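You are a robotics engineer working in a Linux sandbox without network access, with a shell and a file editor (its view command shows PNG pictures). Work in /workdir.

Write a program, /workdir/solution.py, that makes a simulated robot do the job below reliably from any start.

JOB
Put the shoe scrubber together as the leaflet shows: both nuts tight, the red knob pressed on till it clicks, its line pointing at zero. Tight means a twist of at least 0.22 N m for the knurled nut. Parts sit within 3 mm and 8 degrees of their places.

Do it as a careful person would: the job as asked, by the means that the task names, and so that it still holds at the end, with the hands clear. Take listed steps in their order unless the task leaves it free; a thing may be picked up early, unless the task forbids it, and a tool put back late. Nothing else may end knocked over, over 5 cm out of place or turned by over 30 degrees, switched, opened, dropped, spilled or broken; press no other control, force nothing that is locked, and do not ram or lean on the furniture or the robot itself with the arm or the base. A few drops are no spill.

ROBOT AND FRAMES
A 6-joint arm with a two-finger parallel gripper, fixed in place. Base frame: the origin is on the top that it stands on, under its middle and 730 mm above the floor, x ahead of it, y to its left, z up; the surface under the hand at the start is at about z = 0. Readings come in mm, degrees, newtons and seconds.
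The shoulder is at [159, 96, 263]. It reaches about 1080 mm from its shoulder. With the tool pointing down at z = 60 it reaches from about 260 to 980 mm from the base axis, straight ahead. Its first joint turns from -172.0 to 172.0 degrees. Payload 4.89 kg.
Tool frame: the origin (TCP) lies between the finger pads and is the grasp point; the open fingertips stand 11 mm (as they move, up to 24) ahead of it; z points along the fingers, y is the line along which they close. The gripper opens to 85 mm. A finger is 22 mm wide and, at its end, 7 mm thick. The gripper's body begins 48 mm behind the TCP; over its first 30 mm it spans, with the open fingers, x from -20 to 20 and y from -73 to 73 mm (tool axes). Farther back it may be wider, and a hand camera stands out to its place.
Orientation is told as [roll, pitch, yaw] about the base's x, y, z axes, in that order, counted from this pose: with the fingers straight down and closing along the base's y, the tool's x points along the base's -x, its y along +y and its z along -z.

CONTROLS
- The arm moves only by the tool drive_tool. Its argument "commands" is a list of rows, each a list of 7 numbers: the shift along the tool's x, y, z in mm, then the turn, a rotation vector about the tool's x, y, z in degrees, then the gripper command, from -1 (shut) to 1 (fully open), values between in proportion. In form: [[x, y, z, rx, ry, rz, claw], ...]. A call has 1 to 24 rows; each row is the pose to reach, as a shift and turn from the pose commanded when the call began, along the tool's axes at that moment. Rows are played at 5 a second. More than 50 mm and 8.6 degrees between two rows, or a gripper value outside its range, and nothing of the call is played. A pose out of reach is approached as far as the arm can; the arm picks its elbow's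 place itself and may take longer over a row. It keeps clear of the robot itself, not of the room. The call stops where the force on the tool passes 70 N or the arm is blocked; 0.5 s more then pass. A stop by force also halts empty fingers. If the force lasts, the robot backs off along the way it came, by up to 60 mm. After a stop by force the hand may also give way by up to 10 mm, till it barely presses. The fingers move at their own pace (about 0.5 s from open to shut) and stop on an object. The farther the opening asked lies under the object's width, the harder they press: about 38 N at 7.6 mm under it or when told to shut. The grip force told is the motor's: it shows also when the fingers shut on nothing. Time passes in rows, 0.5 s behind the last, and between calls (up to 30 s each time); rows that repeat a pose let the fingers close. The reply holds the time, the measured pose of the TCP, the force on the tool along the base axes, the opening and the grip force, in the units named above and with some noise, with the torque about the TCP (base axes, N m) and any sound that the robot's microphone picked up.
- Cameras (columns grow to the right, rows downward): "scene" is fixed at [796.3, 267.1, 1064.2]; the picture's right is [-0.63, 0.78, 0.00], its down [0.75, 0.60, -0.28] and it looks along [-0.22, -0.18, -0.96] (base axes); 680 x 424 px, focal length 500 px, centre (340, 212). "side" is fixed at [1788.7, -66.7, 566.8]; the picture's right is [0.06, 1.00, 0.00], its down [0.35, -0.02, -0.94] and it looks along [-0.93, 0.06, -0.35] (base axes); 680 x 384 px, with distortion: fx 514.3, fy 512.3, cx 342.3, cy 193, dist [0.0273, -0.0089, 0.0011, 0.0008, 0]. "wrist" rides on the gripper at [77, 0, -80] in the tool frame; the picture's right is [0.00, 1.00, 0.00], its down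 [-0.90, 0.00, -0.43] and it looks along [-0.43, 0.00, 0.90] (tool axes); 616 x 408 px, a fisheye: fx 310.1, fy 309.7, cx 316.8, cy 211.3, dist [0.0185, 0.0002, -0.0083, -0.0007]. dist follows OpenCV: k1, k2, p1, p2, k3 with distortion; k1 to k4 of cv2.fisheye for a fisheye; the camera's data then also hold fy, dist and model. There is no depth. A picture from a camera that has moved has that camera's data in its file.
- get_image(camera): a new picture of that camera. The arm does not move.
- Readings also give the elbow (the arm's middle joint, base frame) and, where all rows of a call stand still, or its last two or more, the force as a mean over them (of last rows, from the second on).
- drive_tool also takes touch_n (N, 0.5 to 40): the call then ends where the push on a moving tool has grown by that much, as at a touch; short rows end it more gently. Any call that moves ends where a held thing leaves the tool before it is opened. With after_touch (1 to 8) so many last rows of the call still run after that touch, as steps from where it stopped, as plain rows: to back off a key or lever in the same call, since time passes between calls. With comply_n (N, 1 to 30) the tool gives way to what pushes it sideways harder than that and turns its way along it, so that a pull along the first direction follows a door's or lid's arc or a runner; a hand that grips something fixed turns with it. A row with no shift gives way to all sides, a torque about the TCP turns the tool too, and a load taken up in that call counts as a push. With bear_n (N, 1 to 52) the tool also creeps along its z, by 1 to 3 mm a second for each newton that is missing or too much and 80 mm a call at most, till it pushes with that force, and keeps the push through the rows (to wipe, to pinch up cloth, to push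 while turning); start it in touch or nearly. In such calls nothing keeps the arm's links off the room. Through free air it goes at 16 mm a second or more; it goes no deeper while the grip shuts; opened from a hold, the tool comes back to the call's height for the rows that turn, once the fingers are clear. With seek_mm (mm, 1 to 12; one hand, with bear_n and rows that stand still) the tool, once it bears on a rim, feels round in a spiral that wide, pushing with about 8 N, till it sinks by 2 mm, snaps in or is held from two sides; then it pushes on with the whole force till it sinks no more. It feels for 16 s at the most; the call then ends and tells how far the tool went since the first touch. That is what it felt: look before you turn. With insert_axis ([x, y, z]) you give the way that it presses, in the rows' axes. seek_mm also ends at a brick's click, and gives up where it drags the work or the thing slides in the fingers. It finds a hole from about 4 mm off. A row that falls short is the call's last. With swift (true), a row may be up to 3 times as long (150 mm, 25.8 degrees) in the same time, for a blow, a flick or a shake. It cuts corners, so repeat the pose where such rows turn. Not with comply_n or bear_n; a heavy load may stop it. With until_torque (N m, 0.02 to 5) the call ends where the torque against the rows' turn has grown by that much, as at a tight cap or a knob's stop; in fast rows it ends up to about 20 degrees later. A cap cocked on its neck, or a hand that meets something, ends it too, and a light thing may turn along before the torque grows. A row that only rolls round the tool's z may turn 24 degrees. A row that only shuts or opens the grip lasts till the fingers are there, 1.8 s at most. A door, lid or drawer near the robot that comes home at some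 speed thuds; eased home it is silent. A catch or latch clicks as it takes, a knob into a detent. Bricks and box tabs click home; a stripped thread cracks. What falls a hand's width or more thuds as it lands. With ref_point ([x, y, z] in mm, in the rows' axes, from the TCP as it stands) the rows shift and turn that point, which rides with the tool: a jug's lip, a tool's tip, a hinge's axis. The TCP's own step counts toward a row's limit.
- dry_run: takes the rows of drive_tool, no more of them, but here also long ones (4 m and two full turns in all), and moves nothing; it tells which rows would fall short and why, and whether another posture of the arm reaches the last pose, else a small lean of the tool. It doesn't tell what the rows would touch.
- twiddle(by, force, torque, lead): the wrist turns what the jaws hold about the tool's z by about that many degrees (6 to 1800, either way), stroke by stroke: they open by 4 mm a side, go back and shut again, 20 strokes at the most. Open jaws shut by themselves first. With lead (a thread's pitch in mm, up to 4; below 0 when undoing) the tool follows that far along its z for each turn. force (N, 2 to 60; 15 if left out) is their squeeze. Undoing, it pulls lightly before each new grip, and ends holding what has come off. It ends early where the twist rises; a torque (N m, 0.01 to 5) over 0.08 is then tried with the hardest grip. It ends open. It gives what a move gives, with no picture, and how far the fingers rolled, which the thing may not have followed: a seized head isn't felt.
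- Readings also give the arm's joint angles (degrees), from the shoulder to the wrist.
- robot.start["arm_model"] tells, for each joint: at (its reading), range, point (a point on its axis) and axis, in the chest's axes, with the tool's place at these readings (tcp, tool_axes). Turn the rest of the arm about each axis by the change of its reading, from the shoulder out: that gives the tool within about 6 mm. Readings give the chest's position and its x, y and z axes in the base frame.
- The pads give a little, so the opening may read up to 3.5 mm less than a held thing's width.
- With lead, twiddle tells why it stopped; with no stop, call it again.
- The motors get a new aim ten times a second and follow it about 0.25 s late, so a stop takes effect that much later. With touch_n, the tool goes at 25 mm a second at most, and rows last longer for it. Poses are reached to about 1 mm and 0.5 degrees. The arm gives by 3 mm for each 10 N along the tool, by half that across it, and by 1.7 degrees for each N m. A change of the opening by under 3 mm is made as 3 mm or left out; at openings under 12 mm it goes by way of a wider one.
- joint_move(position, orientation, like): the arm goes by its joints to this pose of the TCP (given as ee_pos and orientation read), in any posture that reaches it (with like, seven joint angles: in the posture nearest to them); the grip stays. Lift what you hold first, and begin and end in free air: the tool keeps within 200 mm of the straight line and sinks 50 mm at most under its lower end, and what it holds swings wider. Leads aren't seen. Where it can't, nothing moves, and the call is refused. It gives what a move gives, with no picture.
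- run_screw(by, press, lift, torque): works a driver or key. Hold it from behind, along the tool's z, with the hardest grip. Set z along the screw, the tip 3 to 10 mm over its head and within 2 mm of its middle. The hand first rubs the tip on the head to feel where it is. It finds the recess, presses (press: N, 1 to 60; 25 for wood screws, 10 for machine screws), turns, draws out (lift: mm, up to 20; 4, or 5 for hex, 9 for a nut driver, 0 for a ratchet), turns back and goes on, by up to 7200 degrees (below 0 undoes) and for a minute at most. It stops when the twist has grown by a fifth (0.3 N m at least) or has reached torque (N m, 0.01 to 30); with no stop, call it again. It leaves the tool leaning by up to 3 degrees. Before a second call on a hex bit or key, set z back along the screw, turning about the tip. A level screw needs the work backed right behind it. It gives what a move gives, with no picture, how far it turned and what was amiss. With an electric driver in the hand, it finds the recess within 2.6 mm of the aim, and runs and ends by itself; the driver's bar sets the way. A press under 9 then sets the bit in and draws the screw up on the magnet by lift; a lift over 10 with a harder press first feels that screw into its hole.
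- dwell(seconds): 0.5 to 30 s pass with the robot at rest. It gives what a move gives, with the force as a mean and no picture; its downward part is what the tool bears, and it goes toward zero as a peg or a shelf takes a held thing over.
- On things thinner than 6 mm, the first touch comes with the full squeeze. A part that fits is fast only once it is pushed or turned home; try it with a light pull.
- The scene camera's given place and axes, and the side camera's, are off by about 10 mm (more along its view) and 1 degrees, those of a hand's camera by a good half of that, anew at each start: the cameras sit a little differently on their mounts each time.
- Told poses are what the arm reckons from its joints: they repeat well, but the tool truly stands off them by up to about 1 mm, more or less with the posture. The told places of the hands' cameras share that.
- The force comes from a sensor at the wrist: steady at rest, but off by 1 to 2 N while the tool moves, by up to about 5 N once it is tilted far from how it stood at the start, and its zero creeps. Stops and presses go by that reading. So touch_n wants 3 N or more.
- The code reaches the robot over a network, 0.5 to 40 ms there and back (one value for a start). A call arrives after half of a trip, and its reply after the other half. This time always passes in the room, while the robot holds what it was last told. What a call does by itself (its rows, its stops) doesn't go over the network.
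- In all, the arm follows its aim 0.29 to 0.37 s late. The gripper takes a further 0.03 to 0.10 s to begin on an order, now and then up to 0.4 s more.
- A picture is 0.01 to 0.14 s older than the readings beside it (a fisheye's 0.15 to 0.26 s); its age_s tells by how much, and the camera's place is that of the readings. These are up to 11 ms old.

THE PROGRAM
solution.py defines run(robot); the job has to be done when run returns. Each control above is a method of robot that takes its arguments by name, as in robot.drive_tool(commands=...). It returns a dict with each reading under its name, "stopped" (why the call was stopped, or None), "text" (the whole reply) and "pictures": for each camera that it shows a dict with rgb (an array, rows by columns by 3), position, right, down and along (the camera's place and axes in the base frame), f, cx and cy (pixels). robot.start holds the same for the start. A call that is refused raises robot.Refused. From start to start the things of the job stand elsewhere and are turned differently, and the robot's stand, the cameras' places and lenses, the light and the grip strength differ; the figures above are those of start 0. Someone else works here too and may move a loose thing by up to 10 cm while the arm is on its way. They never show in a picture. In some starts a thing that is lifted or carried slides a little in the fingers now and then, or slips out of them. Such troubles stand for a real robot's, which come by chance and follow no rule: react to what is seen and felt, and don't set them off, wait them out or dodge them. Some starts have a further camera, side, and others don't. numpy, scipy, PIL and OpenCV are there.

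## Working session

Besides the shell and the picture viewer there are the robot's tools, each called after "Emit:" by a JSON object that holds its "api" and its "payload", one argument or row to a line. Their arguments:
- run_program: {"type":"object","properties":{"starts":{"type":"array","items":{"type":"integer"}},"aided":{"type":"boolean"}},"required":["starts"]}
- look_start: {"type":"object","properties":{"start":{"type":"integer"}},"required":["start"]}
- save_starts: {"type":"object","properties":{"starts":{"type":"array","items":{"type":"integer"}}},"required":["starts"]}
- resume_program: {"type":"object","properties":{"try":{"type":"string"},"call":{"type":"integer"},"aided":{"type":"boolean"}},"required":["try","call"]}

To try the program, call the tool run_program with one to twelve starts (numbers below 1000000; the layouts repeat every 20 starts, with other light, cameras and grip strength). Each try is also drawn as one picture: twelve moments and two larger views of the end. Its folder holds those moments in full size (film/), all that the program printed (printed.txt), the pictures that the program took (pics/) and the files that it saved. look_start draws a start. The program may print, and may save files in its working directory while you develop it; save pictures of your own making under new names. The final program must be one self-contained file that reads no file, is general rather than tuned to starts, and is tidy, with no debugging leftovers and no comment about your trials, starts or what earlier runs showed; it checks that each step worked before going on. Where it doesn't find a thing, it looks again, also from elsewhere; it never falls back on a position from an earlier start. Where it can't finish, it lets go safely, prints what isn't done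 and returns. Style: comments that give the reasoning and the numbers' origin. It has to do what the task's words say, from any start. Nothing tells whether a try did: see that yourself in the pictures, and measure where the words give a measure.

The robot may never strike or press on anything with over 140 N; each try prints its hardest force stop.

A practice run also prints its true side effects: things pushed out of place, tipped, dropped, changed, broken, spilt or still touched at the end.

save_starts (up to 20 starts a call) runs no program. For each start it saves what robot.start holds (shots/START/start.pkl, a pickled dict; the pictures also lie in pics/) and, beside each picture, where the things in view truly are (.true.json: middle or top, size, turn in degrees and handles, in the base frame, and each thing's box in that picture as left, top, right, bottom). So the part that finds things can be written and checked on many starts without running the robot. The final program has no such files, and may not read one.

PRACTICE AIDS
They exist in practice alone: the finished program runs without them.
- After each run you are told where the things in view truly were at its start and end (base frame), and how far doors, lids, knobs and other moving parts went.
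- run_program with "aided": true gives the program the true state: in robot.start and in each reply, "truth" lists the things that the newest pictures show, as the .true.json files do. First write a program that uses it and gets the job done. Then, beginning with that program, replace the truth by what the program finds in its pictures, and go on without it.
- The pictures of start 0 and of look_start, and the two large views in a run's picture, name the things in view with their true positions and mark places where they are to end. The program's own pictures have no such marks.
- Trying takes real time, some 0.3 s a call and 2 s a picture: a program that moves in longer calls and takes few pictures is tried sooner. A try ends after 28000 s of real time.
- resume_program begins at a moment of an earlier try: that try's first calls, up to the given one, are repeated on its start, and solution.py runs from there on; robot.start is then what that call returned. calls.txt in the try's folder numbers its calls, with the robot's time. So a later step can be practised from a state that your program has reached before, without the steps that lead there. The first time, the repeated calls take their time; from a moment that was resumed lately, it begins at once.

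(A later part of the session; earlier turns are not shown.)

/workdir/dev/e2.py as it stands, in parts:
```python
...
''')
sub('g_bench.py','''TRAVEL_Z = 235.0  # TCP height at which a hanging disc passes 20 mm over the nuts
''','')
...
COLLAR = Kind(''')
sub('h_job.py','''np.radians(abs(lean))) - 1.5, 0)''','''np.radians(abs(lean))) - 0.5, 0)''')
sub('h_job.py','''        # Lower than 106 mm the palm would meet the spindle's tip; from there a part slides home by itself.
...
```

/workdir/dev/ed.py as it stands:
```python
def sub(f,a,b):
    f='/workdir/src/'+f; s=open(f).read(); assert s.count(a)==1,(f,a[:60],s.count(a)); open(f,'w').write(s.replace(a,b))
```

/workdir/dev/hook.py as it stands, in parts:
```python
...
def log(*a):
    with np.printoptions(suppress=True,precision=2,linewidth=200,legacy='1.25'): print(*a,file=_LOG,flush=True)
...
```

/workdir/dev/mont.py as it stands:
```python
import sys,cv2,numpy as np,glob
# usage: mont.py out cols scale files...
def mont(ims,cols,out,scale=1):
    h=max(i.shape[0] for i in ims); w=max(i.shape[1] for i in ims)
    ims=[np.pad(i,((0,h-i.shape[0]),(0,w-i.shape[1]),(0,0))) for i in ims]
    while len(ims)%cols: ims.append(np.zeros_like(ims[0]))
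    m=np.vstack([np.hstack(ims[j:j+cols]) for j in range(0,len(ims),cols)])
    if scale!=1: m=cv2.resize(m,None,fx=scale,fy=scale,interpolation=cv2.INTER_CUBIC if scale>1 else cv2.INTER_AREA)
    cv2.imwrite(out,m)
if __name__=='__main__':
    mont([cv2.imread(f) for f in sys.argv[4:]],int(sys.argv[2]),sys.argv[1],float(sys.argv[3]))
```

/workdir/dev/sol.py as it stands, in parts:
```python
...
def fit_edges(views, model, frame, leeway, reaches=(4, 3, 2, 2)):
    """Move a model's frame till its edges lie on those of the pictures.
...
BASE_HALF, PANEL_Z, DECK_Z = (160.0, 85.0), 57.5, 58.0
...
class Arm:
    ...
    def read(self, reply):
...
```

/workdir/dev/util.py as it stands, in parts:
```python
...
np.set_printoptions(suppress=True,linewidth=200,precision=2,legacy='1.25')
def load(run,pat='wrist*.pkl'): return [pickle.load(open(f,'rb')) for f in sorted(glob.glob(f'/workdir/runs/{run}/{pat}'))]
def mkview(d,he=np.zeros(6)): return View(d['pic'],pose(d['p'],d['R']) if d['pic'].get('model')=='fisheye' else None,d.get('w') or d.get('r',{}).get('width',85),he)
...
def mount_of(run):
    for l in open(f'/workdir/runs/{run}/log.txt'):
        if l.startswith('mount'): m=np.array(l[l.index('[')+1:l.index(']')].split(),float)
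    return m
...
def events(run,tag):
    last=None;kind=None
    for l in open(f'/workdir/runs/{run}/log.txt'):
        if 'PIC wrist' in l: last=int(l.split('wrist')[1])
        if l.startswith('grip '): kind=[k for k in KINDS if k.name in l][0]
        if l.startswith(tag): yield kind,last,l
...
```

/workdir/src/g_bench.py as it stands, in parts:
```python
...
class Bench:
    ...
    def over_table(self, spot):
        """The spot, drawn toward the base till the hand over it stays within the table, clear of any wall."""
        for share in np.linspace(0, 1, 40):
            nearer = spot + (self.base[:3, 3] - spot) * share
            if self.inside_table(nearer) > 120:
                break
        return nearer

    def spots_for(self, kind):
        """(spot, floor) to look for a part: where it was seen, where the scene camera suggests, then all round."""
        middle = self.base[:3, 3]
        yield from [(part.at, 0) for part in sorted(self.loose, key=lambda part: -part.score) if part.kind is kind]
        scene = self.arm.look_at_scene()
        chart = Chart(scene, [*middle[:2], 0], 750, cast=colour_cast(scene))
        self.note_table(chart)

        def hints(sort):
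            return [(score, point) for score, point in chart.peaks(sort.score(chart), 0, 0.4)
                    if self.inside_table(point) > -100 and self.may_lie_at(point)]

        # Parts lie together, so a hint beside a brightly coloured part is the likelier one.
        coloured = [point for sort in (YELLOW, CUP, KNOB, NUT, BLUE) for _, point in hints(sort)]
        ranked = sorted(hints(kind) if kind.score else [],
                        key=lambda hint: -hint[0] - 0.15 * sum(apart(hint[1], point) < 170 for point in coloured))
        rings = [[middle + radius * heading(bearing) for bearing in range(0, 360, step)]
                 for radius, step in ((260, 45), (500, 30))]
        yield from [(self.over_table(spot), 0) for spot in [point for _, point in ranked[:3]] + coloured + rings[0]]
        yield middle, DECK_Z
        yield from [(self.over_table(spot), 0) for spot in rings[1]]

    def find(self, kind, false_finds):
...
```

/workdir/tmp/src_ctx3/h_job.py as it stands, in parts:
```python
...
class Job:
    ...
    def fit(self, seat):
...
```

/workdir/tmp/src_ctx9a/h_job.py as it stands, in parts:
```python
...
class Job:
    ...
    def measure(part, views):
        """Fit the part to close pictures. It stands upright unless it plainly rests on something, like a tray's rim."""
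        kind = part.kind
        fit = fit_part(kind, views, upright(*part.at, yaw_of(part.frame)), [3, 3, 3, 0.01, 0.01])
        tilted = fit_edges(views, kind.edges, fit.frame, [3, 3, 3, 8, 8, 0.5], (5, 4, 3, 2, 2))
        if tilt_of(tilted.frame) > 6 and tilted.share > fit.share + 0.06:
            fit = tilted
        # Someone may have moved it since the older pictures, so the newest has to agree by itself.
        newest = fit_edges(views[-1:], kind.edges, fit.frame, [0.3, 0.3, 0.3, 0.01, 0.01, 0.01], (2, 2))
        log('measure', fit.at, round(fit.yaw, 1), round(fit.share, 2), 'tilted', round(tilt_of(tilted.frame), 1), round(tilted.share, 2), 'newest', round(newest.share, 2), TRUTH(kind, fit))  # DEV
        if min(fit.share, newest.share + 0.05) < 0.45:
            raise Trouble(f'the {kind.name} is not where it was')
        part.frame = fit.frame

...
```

```bash
cd /workdir/dev; python3 - <<'E'
from ed import sub
sub('h_job.py',"""        # Someone may have moved it since the older pictures, so the newest has to agree by itself.
        newest = fit_edges(views[-1:], kind.edges, fit.frame, [0.3, 0.3, 0.3, 0.01, 0.01, 0.01], (2, 2))
""","""        # Someone may have moved it since the older pictures, so the newest has to show it by itself. Pictures
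        # from different postures of the arm may disagree by 2 mm.
        newest = fit_edges(views[-1:], kind.edges, fit.frame, [2, 2, 0.3, 0.01, 0.01, 0.01], (4, 3, 2))
""")
sub('g_bench.py',"""        yield from [(self.over_table(spot), 0) for spot in [point for _, point in ranked[:3]] + coloured + rings[0]]
        yield middle, DECK_Z
        yield from [(self.over_table(spot), 0) for spot in rings[1]]
""","""        for spots in ([point for _, point in ranked[:3]] + coloured, *rings):
            yield from [(self.over_table(spot), 0) for spot in spots]
            # Those looks may have shown other parts, whose neighbours the arm hides from the scene camera.
            yield from [(part.at, 0) for part in self.loose if part.score > 0.35]
            if spots is rings[0]:
                yield middle, DECK_Z
""")
E
./build.sh; cd ../runs; for f in $(grep -l "slipped" */log.txt); do echo "== $f $(tail -1 $(dirname $f)/printed.txt | cut -c1-60)"; awk '/^grip /{k=$2" "$3} /drive/{d=$0} /TROUBLE.*slipped/{print "   ",k,substr(d,1,150)}' $f; done; ls -d 0[2-4]*/ | wc -l
```

```text
== 024_start161/log.txt The shoe scrubber is put together.
    seal collar   #37 drive 4  t 61.9 [417.5, 194.2, 55.9] [0.2, -0.1, 90.0] F [0.23, -0.14, 0.02] Tz 0.02 w 0.0 36.9 j 9.2 19.6 -80.8  
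    blue brush   #88 drive 4  t 145.8 [263.2, 214.1, 65.7] [-0.1, 0.1, -0.5] F [0.38, -0.37, 0.2] Tz 0.03 w 0.0 38.4 j 19.6 7.4 20.1  
    knurled nut   #138 drive 4  t 227.2 [420.0, 299.2, 63.5] [-0.1, 0.1, -15.1] F [0.36, -0.11, 0.1] Tz 0.01 w 0.0 38.7 j 23.1 23.3 38.2  
    splash guard   #188 drive 4  t 299.8 [727.7, -268.5, 138.2] [0.1, -0.3, -42.3] F [0.25, 0.14, 1.22] Tz 0.01 w 0.0 41.3 j -32.7 40.1 9.6  
    speed knob   #243 drive 4  t 387.2 [349.9, 432.0, 61.7] [-0.1, 0.0, -90.2] F [0.36, -0.28, -0.08] Tz 0.01 w 0.0 39.2 j 41.2 27.9 131.4  
    soap cup   #309 drive 4  t 494.1 [317.1, 296.5, 79.0] [0.1, 0.1, 0.2] F [0.61, 0.25, 0.2] Tz 0.02 w 0.0 38.0 j 29.0 13.9 28.8  
== 024_start163/log.txt The shoe scrubber is put together.
    speed knob   #271 drive 4  t 459.8 [386.2, 318.8, 115.3] [0.7, -0.4, 38.0] F [0.36, -0.09, 0.21] Tz 0.01 w 0.0 32.5 j 26.9 14.3 -11.1  
    soap cup   #322 drive 4  t 541.2 [467.3, 314.9, 130.6] [0.3, -0.7, 42.9] F [0.01, 0.0, 0.46] Tz 0.02 w 0.0 32.6 j 22.4 18.6 -20.5  
== 024_start164/log.txt The shoe scrubber is put together.
    seal collar   #44 drive 4  t 68.6 [557.6, -24.6, 202.1] [-0.3, 0.3, -0.8] F [0.83, 0.08, 0.3] Tz 0.01 w 0.0 36.1 j -18.2 9.4 -17.4  
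    blue brush   #84 drive 4  t 129.1 [557.5, -24.0, 217.4] [-0.3, 3.6, -20.8] F [0.12, -0.4, 0.0] Tz 0.0 w 0.0 32.9 j -18.3 9.3 2.5  
    knurled nut   #124 drive 4  t 188.8 [557.1, -24.1, 209.3] [-0.6, -0.2, -17.3] F [0.34, -0.52, 0.44] Tz 0.01 w 0.0 24.3 j -18.1 8.6 -0.8  
    splash guard   #165 drive 4  t 250.7 [539.3, 61.8, 194.2] [0.1, -0.1, 42.0] F [0.48, -0.19, 0.81] Tz 0.0 w 0.0 36.5 j -8.8 8.2 -50.8  
== 024_start165/log.txt The shoe scrubber is put together.
    seal collar   #40 drive 4  t 64.3 [523.3, 106.5, 235.2] [0.3, 0.1, -3.8] F [0.69, 0.27, 0.61] Tz 0.01 w 0.0 33.0 j -3.6 3.4 0.2  
    blue brush   #93 drive 4  t 151.7 [512.0, 159.9, 236.3] [-0.5, 0.0, -5.8] F [-0.18, -0.09, -0.28] Tz -0.01 w 0.0 29.9 j 3.5 4.0 9.3  
== 024_start166/log.txt Stopped, as no soap cup was found. Not done: soap cup.
    knurled nut   #39 drive 4  t 63.0 [395.8, 417.3, 235.4] [0.4, -0.5, 28.0] F [-0.01, 0.01, 0.13] Tz -0.01 w 0.0 31.2 j 36.6 11.0 8.6  
    knurled nut   #69 drive 20  t 104.4 [177.0, 685.8, 195.7] [0.1, -0.3, 74.8] F [0.6, -0.4, 0.4] Tz -0.02 w 0.0 34.1 j 69.2 33.3 -5.7 STOP stopped in row 5: the hel
    soap cup   #116 drive 4  t 177.1 [289.9, 548.1, 243.4] [-0.1, -0.3, 48.0] F [-0.24, -0.37, 0.58] Tz 0.01 w 0.0 34.5 j 54.2 18.0 6.2  
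== 024_start167/log.txt Stopped, as no splash guard was found. Not done: splash guar
    splash guard   #35 drive 8  t 56.9 [431.0, -114.7, 160.1] [0.1, -0.2, -83.0] F [0.78, 0.51, 0.53] Tz -0.01 w 0.0 33.2 j -37.3 -0.6 45.7 STOP stopped in row 7: the 
    splash guard   #55 drive 4  t 89.8 [404.0, -354.3, 342.2] [-0.1, 0.2, -88.7] F [1.2, 0.28, 0.15] Tz 0.01 w 0.0 37.2 j -61.6 -0.3 27.1  
== 037_start229/log.txt The shoe scrubber is put together.
    splash guard   #428 drive 8  t 976.0 [416.4, 361.3, 161.7] [0.1, -0.3, 93.5] F [0.5, -0.7, 0.1] Tz -0.03 w 0.0 34.8 j 29.9 14.4 -63.6 STOP stopped in row 6: the he
== 040_start264/log.txt The shoe scrubber is put together.
    white brush   #262 drive 8  t 422.3 [305.5, 163.7, 94.0] [0.1, -0.2, 15.1] F [-0.54, 0.36, -0.93] Tz -0.01 w 0.0 28.3 j 6.6 -1.4 -8.5 STOP stopped in row 8: the h
== 040_start307/log.txt The shoe scrubber is put together.
    white brush   #290 drive 3 {'touch_n': 12.0} t 465.1 [366.4, -436.5, 178.5] [-3.5, 32.9, -56.2] F [-0.9, 0.2, -0.7] Tz -0.03 w 18.5 2.9 j -65.6 31.7 -8.0 STOP sto
== 040_start312/log.txt The shoe scrubber is put together.
    yellow brush   #166 drive 15  t 277.5 [227.1, -352.9, 226.9] [0.0, 6.0, -90.1] F [0.1, -0.4, -1.5] Tz 0.0 w 0.0 38.0 j -85.1 -5.5 5.0 STOP stopped in row 6: the he
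== 040_start341/log.txt Stopped, as no speed knob was found. Not done: speed knob, s
    yellow brush   #194 drive 8  t 318.1 [833.5, -102.7, 92.1] [0.1, 0.0, -14.8] F [0.1, 0.3, -0.3] Tz -0.01 w 0.0 40.9 j -17.5 50.9 -2.7 STOP stopped in row 6: the he
    speed knob   #449 drive 18  t 1005.5 [536.1, 240.4, 234.8] [-0.5, 0.2, -60.1] F [0.3, 0.1, -0.2] Tz -0.02 w 0.0 41.5 j 12.2 11.2 72.3 STOP stopped in row 13: the
77
```

Emit:
{"api": "run_program", "payload": {
  "starts": [179,313,314,305,208,296,309,290,280,276],
  "aided": true
}}

```text
start 179: the program ran to its end; ended at 1245 s after 567 calls; force stops 0; side effects: none; picture: runs/041_start179/film.png
truly, at the start (base frame, mm): scrubber base middle [625.0, 72.0, 82.0], turned -58.0 degrees; seal collar middle [418.0, 195.0, 11.0], turned 145.0 degrees; blue brush disc middle [855.0, -270.0, 17.0], turned 146.0 degrees; yellow brush disc middle [854.0, -123.0, 17.0], turned 126.0 degrees; white brush disc middle [338.0, 139.0, 17.0], turned 155.0 degrees; seal collar middle [471.0, 248.0, 11.0], turned 120.0 degrees; blue brush disc middle [263.0, 214.0, 17.0], turned 120.0 degrees; yellow brush disc middle [781.0, -194.0, 17.0], turned 139.0 degrees; white brush disc middle [928.0, -199.0, 17.0], turned 112.0 degrees; splash guard middle [752.0, -296.0, 59.0], turned 134.0 degrees; soap cup middle [317.0, 296.0, 27.0], turned 135.0 degrees; knurled nut middle [367.0, 246.0, 15.0], turned 135.0 degrees; knurled nut middle [433.0, 317.0, 15.0], turned -52.0 degrees; speed knob middle [384.0, 468.0, 10.0], turned -72.0 degrees
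truly, at the end (base frame, mm): scrubber base middle [624.0, 72.0, 82.0], turned -58.0 degrees; blue brush disc middle [629.0, 39.0, 85.0], turned -57.0 degrees; yellow brush disc middle [559.0, 148.0, 111.0], turned 121.0 degrees; white brush disc middle [629.0, 39.0, 137.0], turned 122.0 degrees; seal collar middle [559.0, 148.0, 65.0], turned -145.0 degrees; blue brush disc middle [559.0, 148.0, 85.0], turned 125.0 degrees; yellow brush disc middle [629.0, 38.0, 111.0], turned 122.0 degrees; white brush disc middle [559.0, 148.0, 137.0], turned 121.0 degrees; splash guard middle [658.0, 134.0, 113.0], turned 122.0 degrees; soap cup middle [727.0, -11.0, 81.0], turned -134.0 degrees; knurled nut middle [559.0, 148.0, 161.0], turned 135.0 degrees; knurled nut middle [629.0, 39.0, 161.0], turned -110.0 degrees; speed knob middle [657.0, -55.0, 70.0], turned -55.0 degrees; shoe scrubber leaflet middle [374.0, -153.0, 133.0], turned 136.0 degrees
Attempt 1: the blue brush disc is not where it was.
The shoe scrubber is put together.

start 313: the program ran to its end; ended at 1083 s after 503 calls; force stops 0; side effects: none; picture: runs/041_start313/film.png
truly, at the start (base frame, mm): scrubber base middle [309.0, -438.0, 82.0], turned -162.0 degrees; seal collar middle [318.0, -730.0, 11.0], turned -90.0 degrees; blue brush disc middle [321.0, -107.0, 17.0], turned -72.0 degrees; yellow brush disc middle [231.0, -223.0, 17.0], turned -92.0 degrees; white brush disc middle [410.0, -763.0, 17.0], turned -80.0 degrees; seal collar middle [244.0, -717.0, 11.0], turned -115.0 degrees; blue brush disc middle [392.0, -867.0, 17.0], turned -115.0 degrees; yellow brush disc middle [332.0, -213.0, 17.0], turned -79.0 degrees; white brush disc middle [220.0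, -118.0, 17.0], turned -106.0 degrees; splash guard middle [418.0, -150.0, 59.0], turned -84.0 degrees; soap cup middle [294.0, -871.0, 27.0], turned -100.0 degrees; knurled nut middle [306.0, -801.0, 15.0], turned -100.0 degrees; knurled nut middle [232.0, -788.0, 15.0], turned -100.0 degrees; speed knob middle [204.0, -870.0, 14.0], turned 59.0 degrees
truly, at the end (base frame, mm): scrubber base middle [309.0, -437.0, 82.0], turned -162.0 degrees; seal collar middle [400.0, -393.0, 65.0], turned -72.0 degrees; blue brush disc middle [276.0, -432.0, 85.0], turned -73.0 degrees; yellow brush disc middle [276.0, -433.0, 111.0], turned -73.0 degrees; white brush disc middle [400.0, -394.0, 137.0], turned -73.0 degrees; seal collar middle [276.0, -432.0, 65.0], turned -72.0 degrees; blue brush disc middle [400.0, -393.0, 85.0], turned -69.0 degrees; yellow brush disc middle [400.0, -394.0, 111.0], turned -71.0 degrees; white brush disc middle [276.0, -433.0, 137.0], turned -162.0 degrees; splash guard middle [361.0, -486.0, 113.0], turned 18.0 degrees; soap cup middle [204.0, -515.0, 81.0], turned 8.0 degrees; knurled nut middle [276.0, -433.0, 161.0], turned -111.0 degrees; knurled nut middle [400.0, -393.0, 161.0], turned -81.0 degrees; speed knob middle [179.0, -436.0, 70.0], turned -161.0 degrees; shoe scrubber leaflet middle [645.0, -500.0, 133.0], turned -96.0 degrees; dark brush tray middle [307.0, -162.0, 9.0], turned -84.0 degrees
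The shoe scrubber is put together.

start 314: the program ran to its end; ended at 1059 s after 485 calls; force stops 0; side effects: none; picture: runs/041_start314/film.png
truly, at the start (base frame, mm): scrubber base middle [230.0, -495.0, 82.0], turned -172.0 degrees; seal collar middle [273.0, -758.0, 11.0], turned -79.0 degrees; blue brush disc middle [290.0, -149.0, 17.0], turned -77.0 degrees; yellow brush disc middle [189.0, -256.0, 17.0], turned -97.0 degrees; white brush disc middle [369.0, -774.0, 17.0], turned -69.0 degrees; seal collar middle [198.0, -758.0, 11.0], turned -104.0 degrees; blue brush disc middle [370.0, -880.0, 17.0], turned -104.0 degrees; yellow brush disc middle [291.0, -255.0, 17.0], turned -84.0 degrees; white brush disc middle [188.0, -150.0, 17.0], turned -111.0 degrees; splash guard middle [383.0, -200.0, 59.0], turned -89.0 degrees; soap cup middle [274.0, -901.0, 27.0], turned -89.0 degrees; knurled nut middle [274.0, -830.0, 15.0], turned -89.0 degrees; knurled nut middle [110.0, -874.0, 11.0], turned -95.0 degrees; speed knob middle [57.0, -818.0, 10.0], turned 159.0 degrees; dark brush tray middle [271.0, -202.0, 9.0], turned -89.0 degrees
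truly, at the end (base frame, mm): scrubber base middle [230.0, -493.0, 82.0], turned -172.0 degrees; seal collar middle [198.0, -484.0, 65.0], turned -83.0 degrees; blue brush disc middle [198.0, -484.0, 85.0], turned -82.0 degrees; yellow brush disc middle [327.0, -465.0, 111.0], turned -82.0 degrees; white brush disc middle [327.0, -465.0, 137.0], turned -80.0 degrees; seal collar middle [327.0, -465.0, 65.0], turned -173.0 degrees; blue brush disc middle [327.0, -465.0, 85.0], turned -83.0 degrees; yellow brush disc middle [198.0, -484.0, 111.0], turned -81.0 degrees; white brush disc middle [198.0, -483.0, 137.0], turned -171.0 degrees; splash guard middle [274.0, -549.0, 113.0], turned -172.0 degrees; soap cup middle [114.0, -553.0, 81.0], turned -6.0 degrees; knurled nut middle [327.0, -465.0, 161.0], turned -152.0 degrees; knurled nut middle [198.0, -484.0, 161.0], turned -114.0 degrees; speed knob middle [102.0, -472.0, 70.0], turned -170.0 degrees; shoe scrubber leaflet middle [581.0, -608.0, 133.0], turned -85.0 degrees; dark brush tray middle [271.0, -202.0, 9.0], turned -89.0 degrees
The shoe scrubber is put together.

start 305: the program ran to its end; ended at 1082 s after 505 calls; force stops 0; side effects: none; picture: runs/041_start305/film.png
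truly, at the start (base frame, mm): scrubber base middle [615.0, 11.0, 82.0], turned -159.0 degrees; seal collar middle [418.0, 195.0, 11.0], turned 145.0 degrees; blue brush disc middle [875.0, -270.0, 17.0], turned 157.0 degrees; yellow brush disc middle [848.0, -126.0, 17.0], turned 137.0 degrees; white brush disc middle [338.0, 139.0, 17.0], turned 155.0 degrees; seal collar middle [487.0, 247.0, 11.0], turned 74.0 degrees; blue brush disc middle [263.0, 214.0, 17.0], turned 120.0 degrees; yellow brush disc middle [789.0, -209.0, 17.0], turned 150.0 degrees; white brush disc middle [934.0, -187.0, 17.0], turned 123.0 degrees; splash guard middle [779.0, -315.0, 59.0], turned 145.0 degrees; soap cup middle [317.0, 296.0, 27.0], turned 135.0 degrees; knurled nut middle [367.0, 246.0, 15.0], turned 135.0 degrees; knurled nut middle [415.0, 348.0, 15.0], turned -14.0 degrees; speed knob middle [313.0, 395.0, 10.0], turned -42.0 degrees; shoe scrubber leaflet middle [360.0, -164.0, 133.0], turned 135.0 degrees; dark parts tray middle [356.0, 231.0, 6.0], turned 135.0 degrees
truly, at the end (base frame, mm): scrubber base middle [614.0, 12.0, 82.0], turned -159.0 degrees; seal collar middle [703.0, 61.0, 65.0], turned 113.0 degrees; blue brush disc middle [581.0, 14.0, 85.0], turned -159.0 degrees; yellow brush disc middle [703.0, 61.0, 111.0], turned 111.0 degrees; white brush disc middle [703.0, 61.0, 137.0], turned 112.0 degrees; seal collar middle [582.0, 14.0, 65.0], turned 20.0 degrees; blue brush disc middle [703.0, 61.0, 85.0], turned 114.0 degrees; yellow brush disc middle [582.0, 14.0, 111.0], turned -159.0 degrees; white brush disc middle [581.0, 14.0, 137.0], turned 112.0 degrees; splash guard middle [669.0, -34.0, 113.0], turned -159.0 degrees; soap cup middle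 [514.0, -71.0, 81.0], turned 127.0 degrees; knurled nut middle [581.0, 14.0, 161.0], turned 122.0 degrees; knurled nut middle [703.0, 61.0, 161.0], turned -67.0 degrees; speed knob middle [484.0, 5.0, 70.0], turned -158.0 degrees; shoe scrubber leaflet middle [360.0, -164.0, 133.0], turned 135.0 degrees
The shoe scrubber is put together.

start 208: the program ran to its end; ended at 1081 s after 504 calls; force stops 0; side effects: none; picture: runs/041_start208/film.png
truly, at the start (base frame, mm): scrubber base middle [608.0, 20.0, 82.0], turned 62.0 degrees; seal collar middle [402.0, 197.0, 11.0], turned 148.0 degrees; blue brush disc middle [848.0, -273.0, 17.0], turned 139.0 degrees; yellow brush disc middle [866.0, -127.0, 17.0], turned 119.0 degrees; white brush disc middle [324.0, 138.0, 17.0], turned 158.0 degrees; seal collar middle [452.0, 253.0, 11.0], turned 123.0 degrees; blue brush disc middle [246.0, 209.0, 17.0], turned 123.0 degrees; yellow brush disc middle [784.0, -188.0, 17.0], turned 132.0 degrees; white brush disc middle [929.0, -212.0, 17.0], turned 105.0 degrees; splash guard middle [742.0, -285.0, 59.0], turned 127.0 degrees; soap cup middle [296.0, 294.0, 27.0], turned 138.0 degrees; knurled nut middle [348.0, 246.0, 15.0], turned 138.0 degrees; knurled nut middle [535.0, 427.0, 11.0], turned 81.0 degrees; speed knob middle [455.0, 406.0, 10.0], turned 57.0 degrees; shoe scrubber leaflet middle [331.0, -188.0, 133.0], turned 123.0 degrees
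truly, at the end (base frame, mm): scrubber base middle [608.0, 20.0, 82.0], turned 62.0 degrees; seal collar middle [634.0, 40.0, 65.0], turned 152.0 degrees; blue brush disc middle [634.0, 40.0, 85.0], turned 152.0 degrees; yellow brush disc middle [634.0, 40.0, 111.0], turned 152.0 degrees; white brush disc middle [573.0, -75.0, 137.0], turned 153.0 degrees; seal collar middle [573.0, -75.0, 65.0], turned 60.0 degrees; blue brush disc middle [573.0, -75.0, 85.0], turned 60.0 degrees; yellow brush disc middle [573.0, -75.0, 111.0], turned 152.0 degrees; white brush disc middle [634.0, 40.0, 137.0], turned 151.0 degrees; splash guard middle [536.0, 18.0, 113.0], turned -118.0 degrees; soap cup middle [629.0, 149.0, 81.0], turned 5.0 degrees; knurled nut middle [634.0, 40.0, 161.0], turned 131.0 degrees; knurled nut middle [573.0, -75.0, 161.0], turned 10.0 degrees; speed knob middle [701.0, 111.0, 70.0], turned 61.0 degrees; shoe scrubber leaflet middle [331.0, -188.0, 133.0], turned 123.0 degrees
The shoe scrubber is put together.

start 296: the program ran to its end; ended at 1113 s after 497 calls; force stops 0; side effects: none; picture: runs/041_start296/film.png
truly, at the start (base frame, mm): scrubber base middle [517.0, 524.0, 82.0], turned 58.0 degrees; seal collar middle [263.0, 429.0, 11.0], turned -170.0 degrees; blue brush disc middle [901.0, 401.0, 17.0], turned -168.0 degrees; yellow brush disc middle [795.0, 502.0, 17.0], turned 172.0 degrees; white brush disc middle [245.0, 333.0, 17.0], turned -160.0 degrees; seal collar middle [263.0, 504.0, 11.0], turned 165.0 degrees; blue brush disc middle [139.0, 334.0, 17.0], turned 165.0 degrees; yellow brush disc middle [795.0, 400.0, 17.0], turned -175.0 degrees; white brush disc middle [901.0, 503.0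, 17.0], turned 158.0 degrees; splash guard middle [849.0, 308.0, 59.0], turned -180.0 degrees; soap cup middle [120.0, 430.0, 27.0], turned 180.0 degrees; knurled nut middle [191.0, 429.0, 15.0], turned 180.0 degrees; knurled nut middle [168.0, 565.0, 13.0], turned -10.0 degrees; speed knob middle [118.0, 680.0, 10.0], turned 73.0 degrees; shoe scrubber leaflet middle [468.0, 110.0, 133.0], turned -169.0 degrees
truly, at the end (base frame, mm): scrubber base middle [516.0, 524.0, 82.0], turned 58.0 degrees; seal collar middle [476.0, 432.0, 65.0], turned 150.0 degrees; blue brush disc middle [544.0, 541.0, 85.0], turned 148.0 degrees; yellow brush disc middle [476.0, 431.0, 111.0], turned 147.0 degrees; white brush disc middle [475.0, 431.0, 137.0], turned 148.0 degrees; seal collar middle [544.0, 542.0, 65.0], turned 146.0 degrees; blue brush disc middle [475.0, 431.0, 85.0], turned 144.0 degrees; yellow brush disc middle [545.0, 542.0, 111.0], turned -123.0 degrees; white brush disc middle [544.0, 542.0, 137.0], turned 148.0 degrees; splash guard middle [445.0, 527.0, 113.0], turned -122.0 degrees; soap cup middle [546.0, 651.0, 81.0], turned 12.0 degrees; knurled nut middle [544.0, 542.0, 161.0], turned -174.0 degrees; knurled nut middle [475.0, 431.0, 161.0], turned -51.0 degrees; speed knob middle [616.0, 608.0, 70.0], turned 57.0 degrees
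Attempt 1: the white brush disc is not where it was.
The shoe scrubber is put together.

start 309: the program ran to its end; ended at 1164 s after 522 calls; force stops 0; side effects: none; picture: runs/041_start309/film.png
truly, at the start (base frame, mm): scrubber base middle [337.0, 43.0, 82.0], turned 96.0 degrees; seal collar middle [328.0, -210.0, 11.0], turned -89.0 degrees; blue brush disc middle [321.0, 429.0, 17.0], turned -74.0 degrees; yellow brush disc middle [226.0, 316.0, 17.0], turned -94.0 degrees; white brush disc middle [420.0, -241.0, 17.0], turned -79.0 degrees; seal collar middle [254.0, -198.0, 11.0], turned -114.0 degrees; blue brush disc middle [404.0, -346.0, 17.0], turned -114.0 degrees; yellow brush disc middle [327.0, 323.0, 17.0], turned -81.0 degrees; white brush disc middle [219.0, 422.0, 17.0], turned -108.0 degrees; splash guard middle [416.0, 382.0, 59.0], turned -86.0 degrees; soap cup middle [306.0, -351.0, 27.0], turned -99.0 degrees; knurled nut middle [317.0, -281.0, 15.0], turned -99.0 degrees; knurled nut middle [221.0, -277.0, 15.0], turned -130.0 degrees; speed knob middle [230.0, -353.0, 14.0], turned -164.0 degrees; shoe scrubber leaflet middle [633.0, 0.0, 133.0], turned -82.0 degrees
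truly, at the end (base frame, mm): scrubber base middle [336.0, 43.0, 82.0], turned 96.0 degrees; seal collar middle [360.0, -55.0, 65.0], turned -84.0 degrees; blue brush disc middle [347.0, 75.0, 85.0], turned -171.0 degrees; yellow brush disc middle [347.0, 75.0, 111.0], turned -174.0 degrees; white brush disc middle [347.0, 74.0, 137.0], turned 5.0 degrees; seal collar middle [347.0, 74.0, 65.0], turned -85.0 degrees; blue brush disc middle [360.0, -55.0, 85.0], turned -82.0 degrees; yellow brush disc middle [360.0, -55.0, 111.0], turned -172.0 degrees; white brush disc middle [360.0, -55.0, 137.0], turned -174.0 degrees; splash guard middle [278.0, 2.0, 113.0], turned -84.0 degrees; soap cup middle [282.0, 163.0, 81.0], turned -93.0 degrees; knurled nut middle [360.0, -55.0, 161.0], turned -68.0 degrees; knurled nut middle [347.0, 75.0, 161.0], turned -71.0 degrees; speed knob middle [363.0, 171.0, 70.0], turned 96.0 degrees; shoe scrubber leaflet middle [633.0, 0.0, 133.0], turned -82.0 degrees
The shoe scrubber is put together.

start 290: the program ran to its end; ended at 1128 s after 519 calls; force stops 0; side effects: none; picture: runs/041_start290/film.png
truly, at the start (base frame, mm): scrubber base middle [228.0, -530.0, 82.0], turned -17.0 degrees; seal collar middle [265.0, -740.0, 11.0], turned -79.0 degrees; blue brush disc middle [289.0, -141.0, 17.0], turned -74.0 degrees; yellow brush disc middle [193.0, -253.0, 17.0], turned -94.0 degrees; white brush disc middle [361.0, -756.0, 17.0], turned -69.0 degrees; seal collar middle [190.0, -741.0, 11.0], turned -104.0 degrees; blue brush disc middle [363.0, -862.0, 17.0], turned -104.0 degrees; yellow brush disc middle [295.0, -247.0, 17.0], turned -81.0 degrees; white brush disc middle [187.0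, -147.0, 17.0], turned -108.0 degrees; splash guard middle [384.0, -188.0, 59.0], turned -86.0 degrees; soap cup middle [267.0, -883.0, 27.0], turned -89.0 degrees; knurled nut middle [266.0, -812.0, 15.0], turned -89.0 degrees; knurled nut middle [191.0, -813.0, 15.0], turned -89.0 degrees; speed knob middle [-23.0, -893.0, 10.0], turned -115.0 degrees; dark brush tray middle [272.0, -195.0, 9.0], turned -86.0 degrees
truly, at the end (base frame, mm): scrubber base middle [228.0, -529.0, 82.0], turned -17.0 degrees; seal collar middle [128.0, -513.0, 65.0], turned -108.0 degrees; blue brush disc middle [252.0, -551.0, 85.0], turned -109.0 degrees; yellow brush disc middle [252.0, -551.0, 111.0], turned -108.0 degrees; white brush disc middle [128.0, -513.0, 137.0], turned -106.0 degrees; seal collar middle [252.0, -551.0, 65.0], turned -107.0 degrees; blue brush disc middle [128.0, -513.0, 85.0], turned -109.0 degrees; yellow brush disc middle [128.0, -513.0, 111.0], turned -107.0 degrees; white brush disc middle [252.0, -551.0, 137.0], turned 163.0 degrees; splash guard middle [213.0, -460.0, 113.0], turned -17.0 degrees; soap cup middle [359.0, -525.0, 81.0], turned 179.0 degrees; knurled nut middle [252.0, -551.0, 161.0], turned -89.0 degrees; knurled nut middle [128.0, -513.0, 161.0], turned -103.0 degrees; speed knob middle [335.0, -604.0, 70.0], turned -16.0 degrees; dark parts tray middle [284.0, -810.0, 6.0], turned -89.0 degrees; shoe scrubber leaflet middle [607.0, -533.0, 133.0], turned -76.0 degrees
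The shoe scrubber is put together.

start 280: the program ran to its end; ended at 1129 s after 525 calls; force stops 0; side effects: scrub knob on the floor; picture: runs/041_start280/film.png
truly, at the start (base frame, mm): scrubber base middle [565.0, 65.0, 82.0], turned 59.0 degrees; seal collar middle [402.0, 192.0, 11.0], turned 135.0 degrees; blue brush disc middle [819.0, -223.0, 17.0], turned 150.0 degrees; yellow brush disc middle [809.0, -76.0, 17.0], turned 130.0 degrees; white brush disc middle [314.0, 151.0, 17.0], turned 145.0 degrees; seal collar middle [475.0, 234.0, 11.0], turned -11.0 degrees; blue brush disc middle [253.0, 238.0, 17.0], turned 110.0 degrees; yellow brush disc middle [740.0, -152.0, 17.0], turned 143.0 degrees; white brush disc middle [887.0, -147.0, 17.0], turned 116.0 degrees; splash guard middle [718.0, -256.0, 59.0], turned 138.0 degrees; soap cup middle [321.0, 309.0, 27.0], turned 125.0 degrees; knurled nut middle [361.0, 251.0, 15.0], turned 125.0 degrees; knurled nut middle [416.0, 339.0, 15.0], turned 62.0 degrees; speed knob middle [376.0, 420.0, 10.0], turned 152.0 degrees; shoe scrubber leaflet middle [337.0, -171.0, 133.0], turned 141.0 degrees; dark brush tray middle [793.0, -173.0, 9.0], turned 138.0 degrees
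truly, at the end (base frame, mm): scrubber base middle [564.0, 66.0, 82.0], turned 59.0 degrees; seal collar middle [525.0, -28.0, 65.0], turned 148.0 degrees; blue brush disc middle [592.0, 84.0, 85.0], turned 147.0 degrees; yellow brush disc middle [591.0, 84.0, 111.0], turned 149.0 degrees; white brush disc middle [525.0, -27.0, 137.0], turned 149.0 degrees; seal collar middle [591.0, 84.0, 65.0], turned -31.0 degrees; blue brush disc middle [525.0, -27.0, 85.0], turned 61.0 degrees; yellow brush disc middle [525.0, -27.0, 111.0], turned 148.0 degrees; white brush disc middle [591.0, 84.0, 137.0], turned 149.0 degrees; splash guard middle [493.0, 68.0, 113.0], turned -121.0 degrees; soap cup middle [321.0, 309.0, 27.0], turned 125.0 degrees; knurled nut middle [592.0, 84.0, 161.0], turned 147.0 degrees; knurled nut middle [525.0, -27.0, 161.0], turned 1.0 degrees; speed knob middle [968.0, 327.0, -714.0], turned -77.0 degrees; shoe scrubber leaflet middle [337.0, -171.0, 133.0], turned 141.0 degrees; dark parts tray middle [348.0, 239.0, 6.0], turned 125.0 degrees
Attempt 1: the part slipped out of the fingers.
Stopped, as no speed knob was found. Not done: speed knob, soap cup.

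start 276: the program ran to its end; ended at 1116 s after 516 calls; force stops 0; side effects: none; picture: runs/041_start276/film.png
truly, at the start (base frame, mm): scrubber base middle [517.0, 523.0, 82.0], turned 58.0 degrees; seal collar middle [263.0, 428.0, 11.0], turned -170.0 degrees; blue brush disc middle [901.0, 400.0, 17.0], turned -168.0 degrees; yellow brush disc middle [795.0, 501.0, 17.0], turned 172.0 degrees; white brush disc middle [245.0, 332.0, 17.0], turned -160.0 degrees; seal collar middle [263.0, 503.0, 11.0], turned 165.0 degrees; blue brush disc middle [139.0, 332.0, 17.0], turned 165.0 degrees; yellow brush disc middle [795.0, 399.0, 17.0], turned -175.0 degrees; white brush disc middle [901.0, 502.0, 17.0], turned 158.0 degrees; splash guard middle [849.0, 307.0, 59.0], turned -180.0 degrees; soap cup middle [120.0, 429.0, 27.0], turned 180.0 degrees; knurled nut middle [191.0, 428.0, 15.0], turned 180.0 degrees; knurled nut middle [168.0, 564.0, 13.0], turned -10.0 degrees; speed knob middle [118.0, 679.0, 10.0], turned 73.0 degrees; dark parts tray middle [193.0, 410.0, 6.0], turned 180.0 degrees
truly, at the end (base frame, mm): scrubber base middle [516.0, 523.0, 82.0], turned 58.0 degrees; seal collar middle [475.0, 430.0, 65.0], turned 147.0 degrees; blue brush disc middle [544.0, 541.0, 85.0], turned 148.0 degrees; yellow brush disc middle [544.0, 541.0, 111.0], turned 148.0 degrees; white brush disc middle [545.0, 541.0, 137.0], turned -122.0 degrees; seal collar middle [544.0, 541.0, 65.0], turned 147.0 degrees; blue brush disc middle [475.0, 431.0, 85.0], turned 145.0 degrees; yellow brush disc middle [475.0, 430.0, 111.0], turned -121.0 degrees; white brush disc middle [475.0, 430.0, 137.0], turned 145.0 degrees; splash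 guard middle [445.0, 526.0, 113.0], turned -122.0 degrees; soap cup middle [547.0, 649.0, 81.0], turned 14.0 degrees; knurled nut middle [544.0, 541.0, 161.0], turned -178.0 degrees; knurled nut middle [475.0, 431.0, 161.0], turned -54.0 degrees; speed knob middle [616.0, 606.0, 70.0], turned 59.0 degrees
The shoe scrubber is put together.
```

```bash
cd /workdir; for r in 041_start280 040_start341; do echo == $r; n=$(grep -n "TROUBLE.*slipped" runs/$r/log.txt | tail -1 | cut -d: -f1); sed -n "$((n-22)),$((n+3))p" runs/$r/log.txt | cut -c1-260; done; ls runs/041_start280 | grep -v pkl; ls runs/041_start280/film
```

```text
== 041_start280
  #413 PIC wrist112
  seen soap cup 1.0 [320.99 307.31] fit [321.12 309.05  48.11] 0.89 ERR [ 0.1  0.  -1.9] yaw 0 tilt 0
  seen speed knob 0.96 [375.99 419.81] fit [376.01 420.15  21.03] 0.97 ERR [0.  0.2 1. ] yaw -2 tilt 0
  #414 dry every row is in reach
grip speed knob 8 345 0 10
  #415 dry every row is in reach
  #416 drive 17  t 936.5 [388.4, 468.4, 146.6] [-0.1, 0.2, -15.1] F [-0.84, 0.66, -0.07] Tz -0.02 w 85.1 0.1 j 41.4 23.2 56.5  
  #417 PIC wrist113
measure [376.1  420.43  19.52] 150.3 0.96 tilted 1.2 0.94 newest 0.89 ERR [ 0.1  0.4 -0.5] yaw -2 tilt 0
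  #418 dry every row is in reach
grip speed knob 8 345 0 10
  #419 drive 10  t 940.1 [376.1, 420.2, 70.3] [-0.1, 0.2, -15.1] F [-0.81, 0.53, -0.24] Tz 0.0 w 54.1 0.1 j 38.2 27.3 53.3  
  #420 PIC wrist114
measure [375.4  420.74  21.19] 151.9 0.88 tilted 0.9 0.88 newest 0.91 ERR [-0.6  0.7  1.2] yaw -0 tilt 0
  #421 drive 7 {'touch_n': 10} t 942.5 [375.2, 420.6, 36.8] [0.1, -0.2, -15.1] F [-0.8, 0.6, 0.0] Tz -0.02 w 54.1 0.0 j 38.4 31.7 53.5  
  #422 drive 4  t 944.1 [375.2, 420.6, 37.0] [0.1, -0.2, -15.1] F [-0.86, 0.43, 0.13] Tz 0.0 w 31.7 42.7 j 38.4 31.7 53.5  
  #423 PIC wrist115
gripped [ 0.59 -0.46 -0.   -0.   -0.   -0.42] 0.78 ERR [-0.9  0.4  1.2] yaw -1 tilt 0
  #424 drive 8  t 946.5 [375.6, 420.8, 87.1] [-0.1, 0.2, -14.6] F [-0.92, 0.48, -0.69] Tz 0.0 w 31.7 42.2 j 38.3 25.2 52.9  
  #425 PIC wrist116
held [ 0.25 -0.33 -0.08 -0.12 -0.34  0.17] 1.0 1.0 ERR [-0.7  1.   1.2] yaw 0 tilt 0
  #426 drive 22  t 950.9 [648.3, 172.8, 235.6] [0.3, -0.4, -101.2] F [-0.8, 1.0, -0.3] Tz -0.02 w 0.0 31.1 j 3.9 20.8 105.1 STOP stopped in row 18: the held thing left the tool; the commanded pose is now the measured on {'heard': 'thud'}
TROUBLE the part slipped out of the fingers
  #427 drive 4  t 952.6 [648.4, 172.9, 235.7] [0.2, -0.4, -101.2] F [-0.88, 0.82, -0.1] Tz -0.01 w 15.8 0.1 j 3.9 20.9 105.1  {'heard': 'thud, thud'}
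  #428 drive 4  t 954.0 [648.4, 172.9, 235.7] [0.2, -0.4, -101.2] F [-0.88, 0.82, -0.07] Tz 0.0 w 15.8 0.1 j 3.9 20.9 105.1  
  #429 drive 20  t 958.7 [557.2, 20.9, 329.6] [0.3, -0.2, -7.8] F [-0.61, 0.44, -0.53] Tz -0.04 w 15.8 0.1 j -13.3 0.6 -5.5  
== 040_start341
  seen speed knob 1.0 [346.6  427.16] fit [348.51 430.03  21.89] 0.97 ERR [-0.5 -1.   1.9] yaw -1 tilt 0
  seen seal collar 0.36 [111.6  667.16] fit [111.54 664.23  16.86] 0.05 ERR [-491.5  588.2  -55.1] yaw 29 tilt 0
  #436 dry every row is in reach
grip speed knob 10 255 0 10
  #437 dry every row is in reach
  #438 drive 20  t 989.5 [390.0, 422.9, 244.9] [0.1, 0.2, -90.6] F [0.3, 0.7, 0.0] Tz -0.01 w 85.1 0.0 j 37.5 10.6 128.1  
  #439 drive 9  t 992.0 [396.6, 417.0, 147.1] [0.1, 0.1, -104.7] F [-0.23, 0.16, 0.23] Tz -0.02 w 85.1 0.1 j 36.6 19.2 141.3  
  #440 PIC wrist118
measure [348.83 430.65  19.87] 66.2 0.96 tilted 2.0 0.94 newest 0.93 ERR [-0.2 -0.3 -0.1] yaw 0 tilt 0
  #441 dry every row is in reach
grip speed knob 10 255 0 10
  #442 drive 10  t 995.6 [349.4, 430.8, 70.4] [0.0, -0.2, -105.2] F [0.07, 0.37, -0.14] Tz -0.01 w 54.0 0.2 j 41.2 26.7 146.4  
  #443 PIC wrist119
measure [348.95 430.66  19.97] 66.1 0.9 tilted 1.2 0.92 newest 0.89 ERR [-0.1 -0.3 -0. ] yaw 0 tilt 0
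  #444 drive 7 {'touch_n': 10} t 998.1 [349.1, 430.3, 37.0] [0.0, -0.2, -105.2] F [-0.4, 0.0, 0.4] Tz -0.01 w 54.0 0.0 j 41.2 31.2 146.4  
  #445 drive 4  t 999.8 [349.1, 430.3, 37.0] [0.0, -0.2, -104.8] F [-0.23, -0.07, 0.49] Tz -0.01 w 31.5 50.5 j 41.2 31.2 146.0  
  #446 PIC wrist120
gripped [-0.1  -0.74 -0.   -0.   -0.    1.34] 0.85 ERR [ 0.6  0.3 -0. ] yaw 1 tilt 0
  #447 drive 8  t 1002.3 [348.1, 430.8, 86.4] [0.2, 0.3, -105.3] F [0.12, -0.3, -0.16] Tz -0.05 w 31.5 50.5 j 41.2 24.4 146.6  
  #448 PIC wrist121
held [ 0.61  0.17  0.41 -0.75  0.05  0.21] 0.96 0.96 ERR [-0.2  0.5 -0.2] yaw 2 tilt 1
  #449 drive 18  t 1005.5 [536.1, 240.4, 234.8] [-0.5, 0.2, -60.1] F [0.3, 0.1, -0.2] Tz -0.02 w 0.0 41.5 j 12.2 11.2 72.3 STOP stopped in row 13: the held thing left the tool; the commanded pose is now the measured on {'heard': 'thud'}
TROUBLE the part slipped out of the fingers
  #450 drive 4  t 1007.1 [536.1, 240.5, 234.8] [-0.5, 0.2, -60.1] F [0.08, 0.36, -0.16] Tz -0.02 w 16.0 0.1 j 12.2 11.2 72.3  {'heard': 'thud, thud'}
  #451 drive 18  t 1011.9 [545.5, 196.9, 330.2] [-0.1, 0.0, 12.1] F [-0.56, 0.33, -0.13] Tz -0.03 w 85.1 0.0 j 7.3 4.3 -4.8  
  #452 PIC wrist122
calls.txt
film
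film.png
log.txt
pics
printed.txt
solution.py
00_0s.png
01_33s.png
02_74s.png
03_115s.png
04_171s.png
05_231s.png
06_368s.png
07_511s.png
08_705s.png
09_856s.png
10_968s.png
11_1129s.png
```

```bash
cd /workdir/dev; cat > sl.py <<'E'
from util import *
import os
for run in sorted(os.listdir('/workdir/runs')):
    if run[:3] in('024','021','022','025','026','027','028','035'): continue
    out=[]
    try:
        for kind,n,l in events(run,'held'):
            d=np.array(l[l.index('[')+1:l.index(']')].split(),float)
            if abs(d[2])>2 or np.abs(d[3:5]).max()>5 or np.hypot(*d[:2])>2.5: out.append(f'{kind.name[:6]}#{n}{d.round(0)}')
    except Exception as e: print(run,e); continue
    s=open(f'/workdir/runs/{run}/log.txt').read().count('slipped')
    if out or s: print(run,'slips',s,*out)
E
python3 sl.py; grep -n "held thing left" ../runs/0[34]*/log.txt | cut -c1-230
```

```text
020_start124 slips 0 blue b#36[ 2.  1. -4.  1.  5. -0.] blue b#45[-0. -1. -2.  1. -1. -0.]
023_start136 slips 0 blue b#36[-0. -0. -4.  0.  0.  0.]
023_start141 slips 0 blue b#46[-1.  0.  3.  2. -3. -0.]
023_start145 slips 0 seal c#18[ 1.  1. -3. -2.  1. -0.]
023_start147 slips 0 white #86[-0.  0. -3. -0.  2. -0.]
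029_start176 slips 0 soap c#130[ 1. -1.  3.  0. -1. -0.]
029_start182 slips 0 yellow#68[ 0.  0. -3. -0.  0.  0.]
029_start183 slips 0 blue b#36[-0.  0. -2. -0. -1.  0.] yellow#54[ 0. -0. -7.  0. -0. -0.]
029_start184 slips 0 blue b#35[ 1.  0. -4. -2.  4.  0.]
029_start185 slips 0 soap c#184[0. 0. 6. 0. 0. 0.]
037_start211 slips 0 blue b#49[-0.  0. -3. -0.  1.  0.]
037_start228 slips 0 knurle#90[-0. -0.  3.  1.  0.  0.]
037_start229 slips 1
040_start264 slips 1 blue b#36[ 1.  1. -4. -0.  4.  0.] blue b#45[-1. -0. -3.  2. -1. -0.] blue b#46[-0.  0. -3.  0. -0. -0.]
040_start307 slips 1 white #81[ 0. -1.  2. -6. -7.  0.]
040_start312 slips 1
040_start341 slips 2 blue b#35[-0. -0. -4. -1.  0.  0.]
041_start280 slips 1 yellow#63[-0. -0. -5.  1.  1.  0.]
../runs/037_start229/log.txt:649:  #428 drive 8  t 976.0 [416.4, 361.3, 161.7] [0.1, -0.3, 93.5] F [0.5, -0.7, 0.1] Tz -0.03 w 0.0 34.8 j 29.9 14.4 -63.6 STOP stopped in row 6: the held thing left the tool; the commanded pose is n
../runs/040_start264/log.txt:422:  #262 drive 8  t 422.3 [305.5, 163.7, 94.0] [0.1, -0.2, 15.1] F [-0.54, 0.36, -0.93] Tz -0.01 w 0.0 28.3 j 6.6 -1.4 -8.5 STOP stopped in row 8: the held thing left the tool; the commanded pose is 
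../runs/040_start312/log.txt:278:  #166 drive 15  t 277.5 [227.1, -352.9, 226.9] [0.0, 6.0, -90.1] F [0.1, -0.4, -1.5] Tz 0.0 w 0.0 38.0 j -85.1 -5.5 5.0 STOP stopped in row 6: the held thing left the tool; the commanded pose is n
../runs/040_start341/log.txt:308:  #194 drive 8  t 318.1 [833.5, -102.7, 92.1] [0.1, 0.0, -14.8] F [0.1, 0.3, -0.3] Tz -0.01 w 0.0 40.9 j -17.5 50.9 -2.7 STOP stopped in row 6: the held thing left the tool; the commanded pose is n
../runs/040_start341/log.txt:688:  #449 drive 18  t 1005.5 [536.1, 240.4, 234.8] [-0.5, 0.2, -60.1] F [0.3, 0.1, -0.2] Tz -0.02 w 0.0 41.5 j 12.2 11.2 72.3 STOP stopped in row 13: the held thing left the tool; the commanded pose i
../runs/041_start280/log.txt:649:  #426 drive 22  t 950.9 [648.3, 172.8, 235.6] [0.3, -0.4, -101.2] F [-0.8, 1.0, -0.3] Tz -0.02 w 0.0 31.1 j 3.9 20.8 105.1 STOP stopped in row 18: the held thing left the tool; the commanded pose 
```

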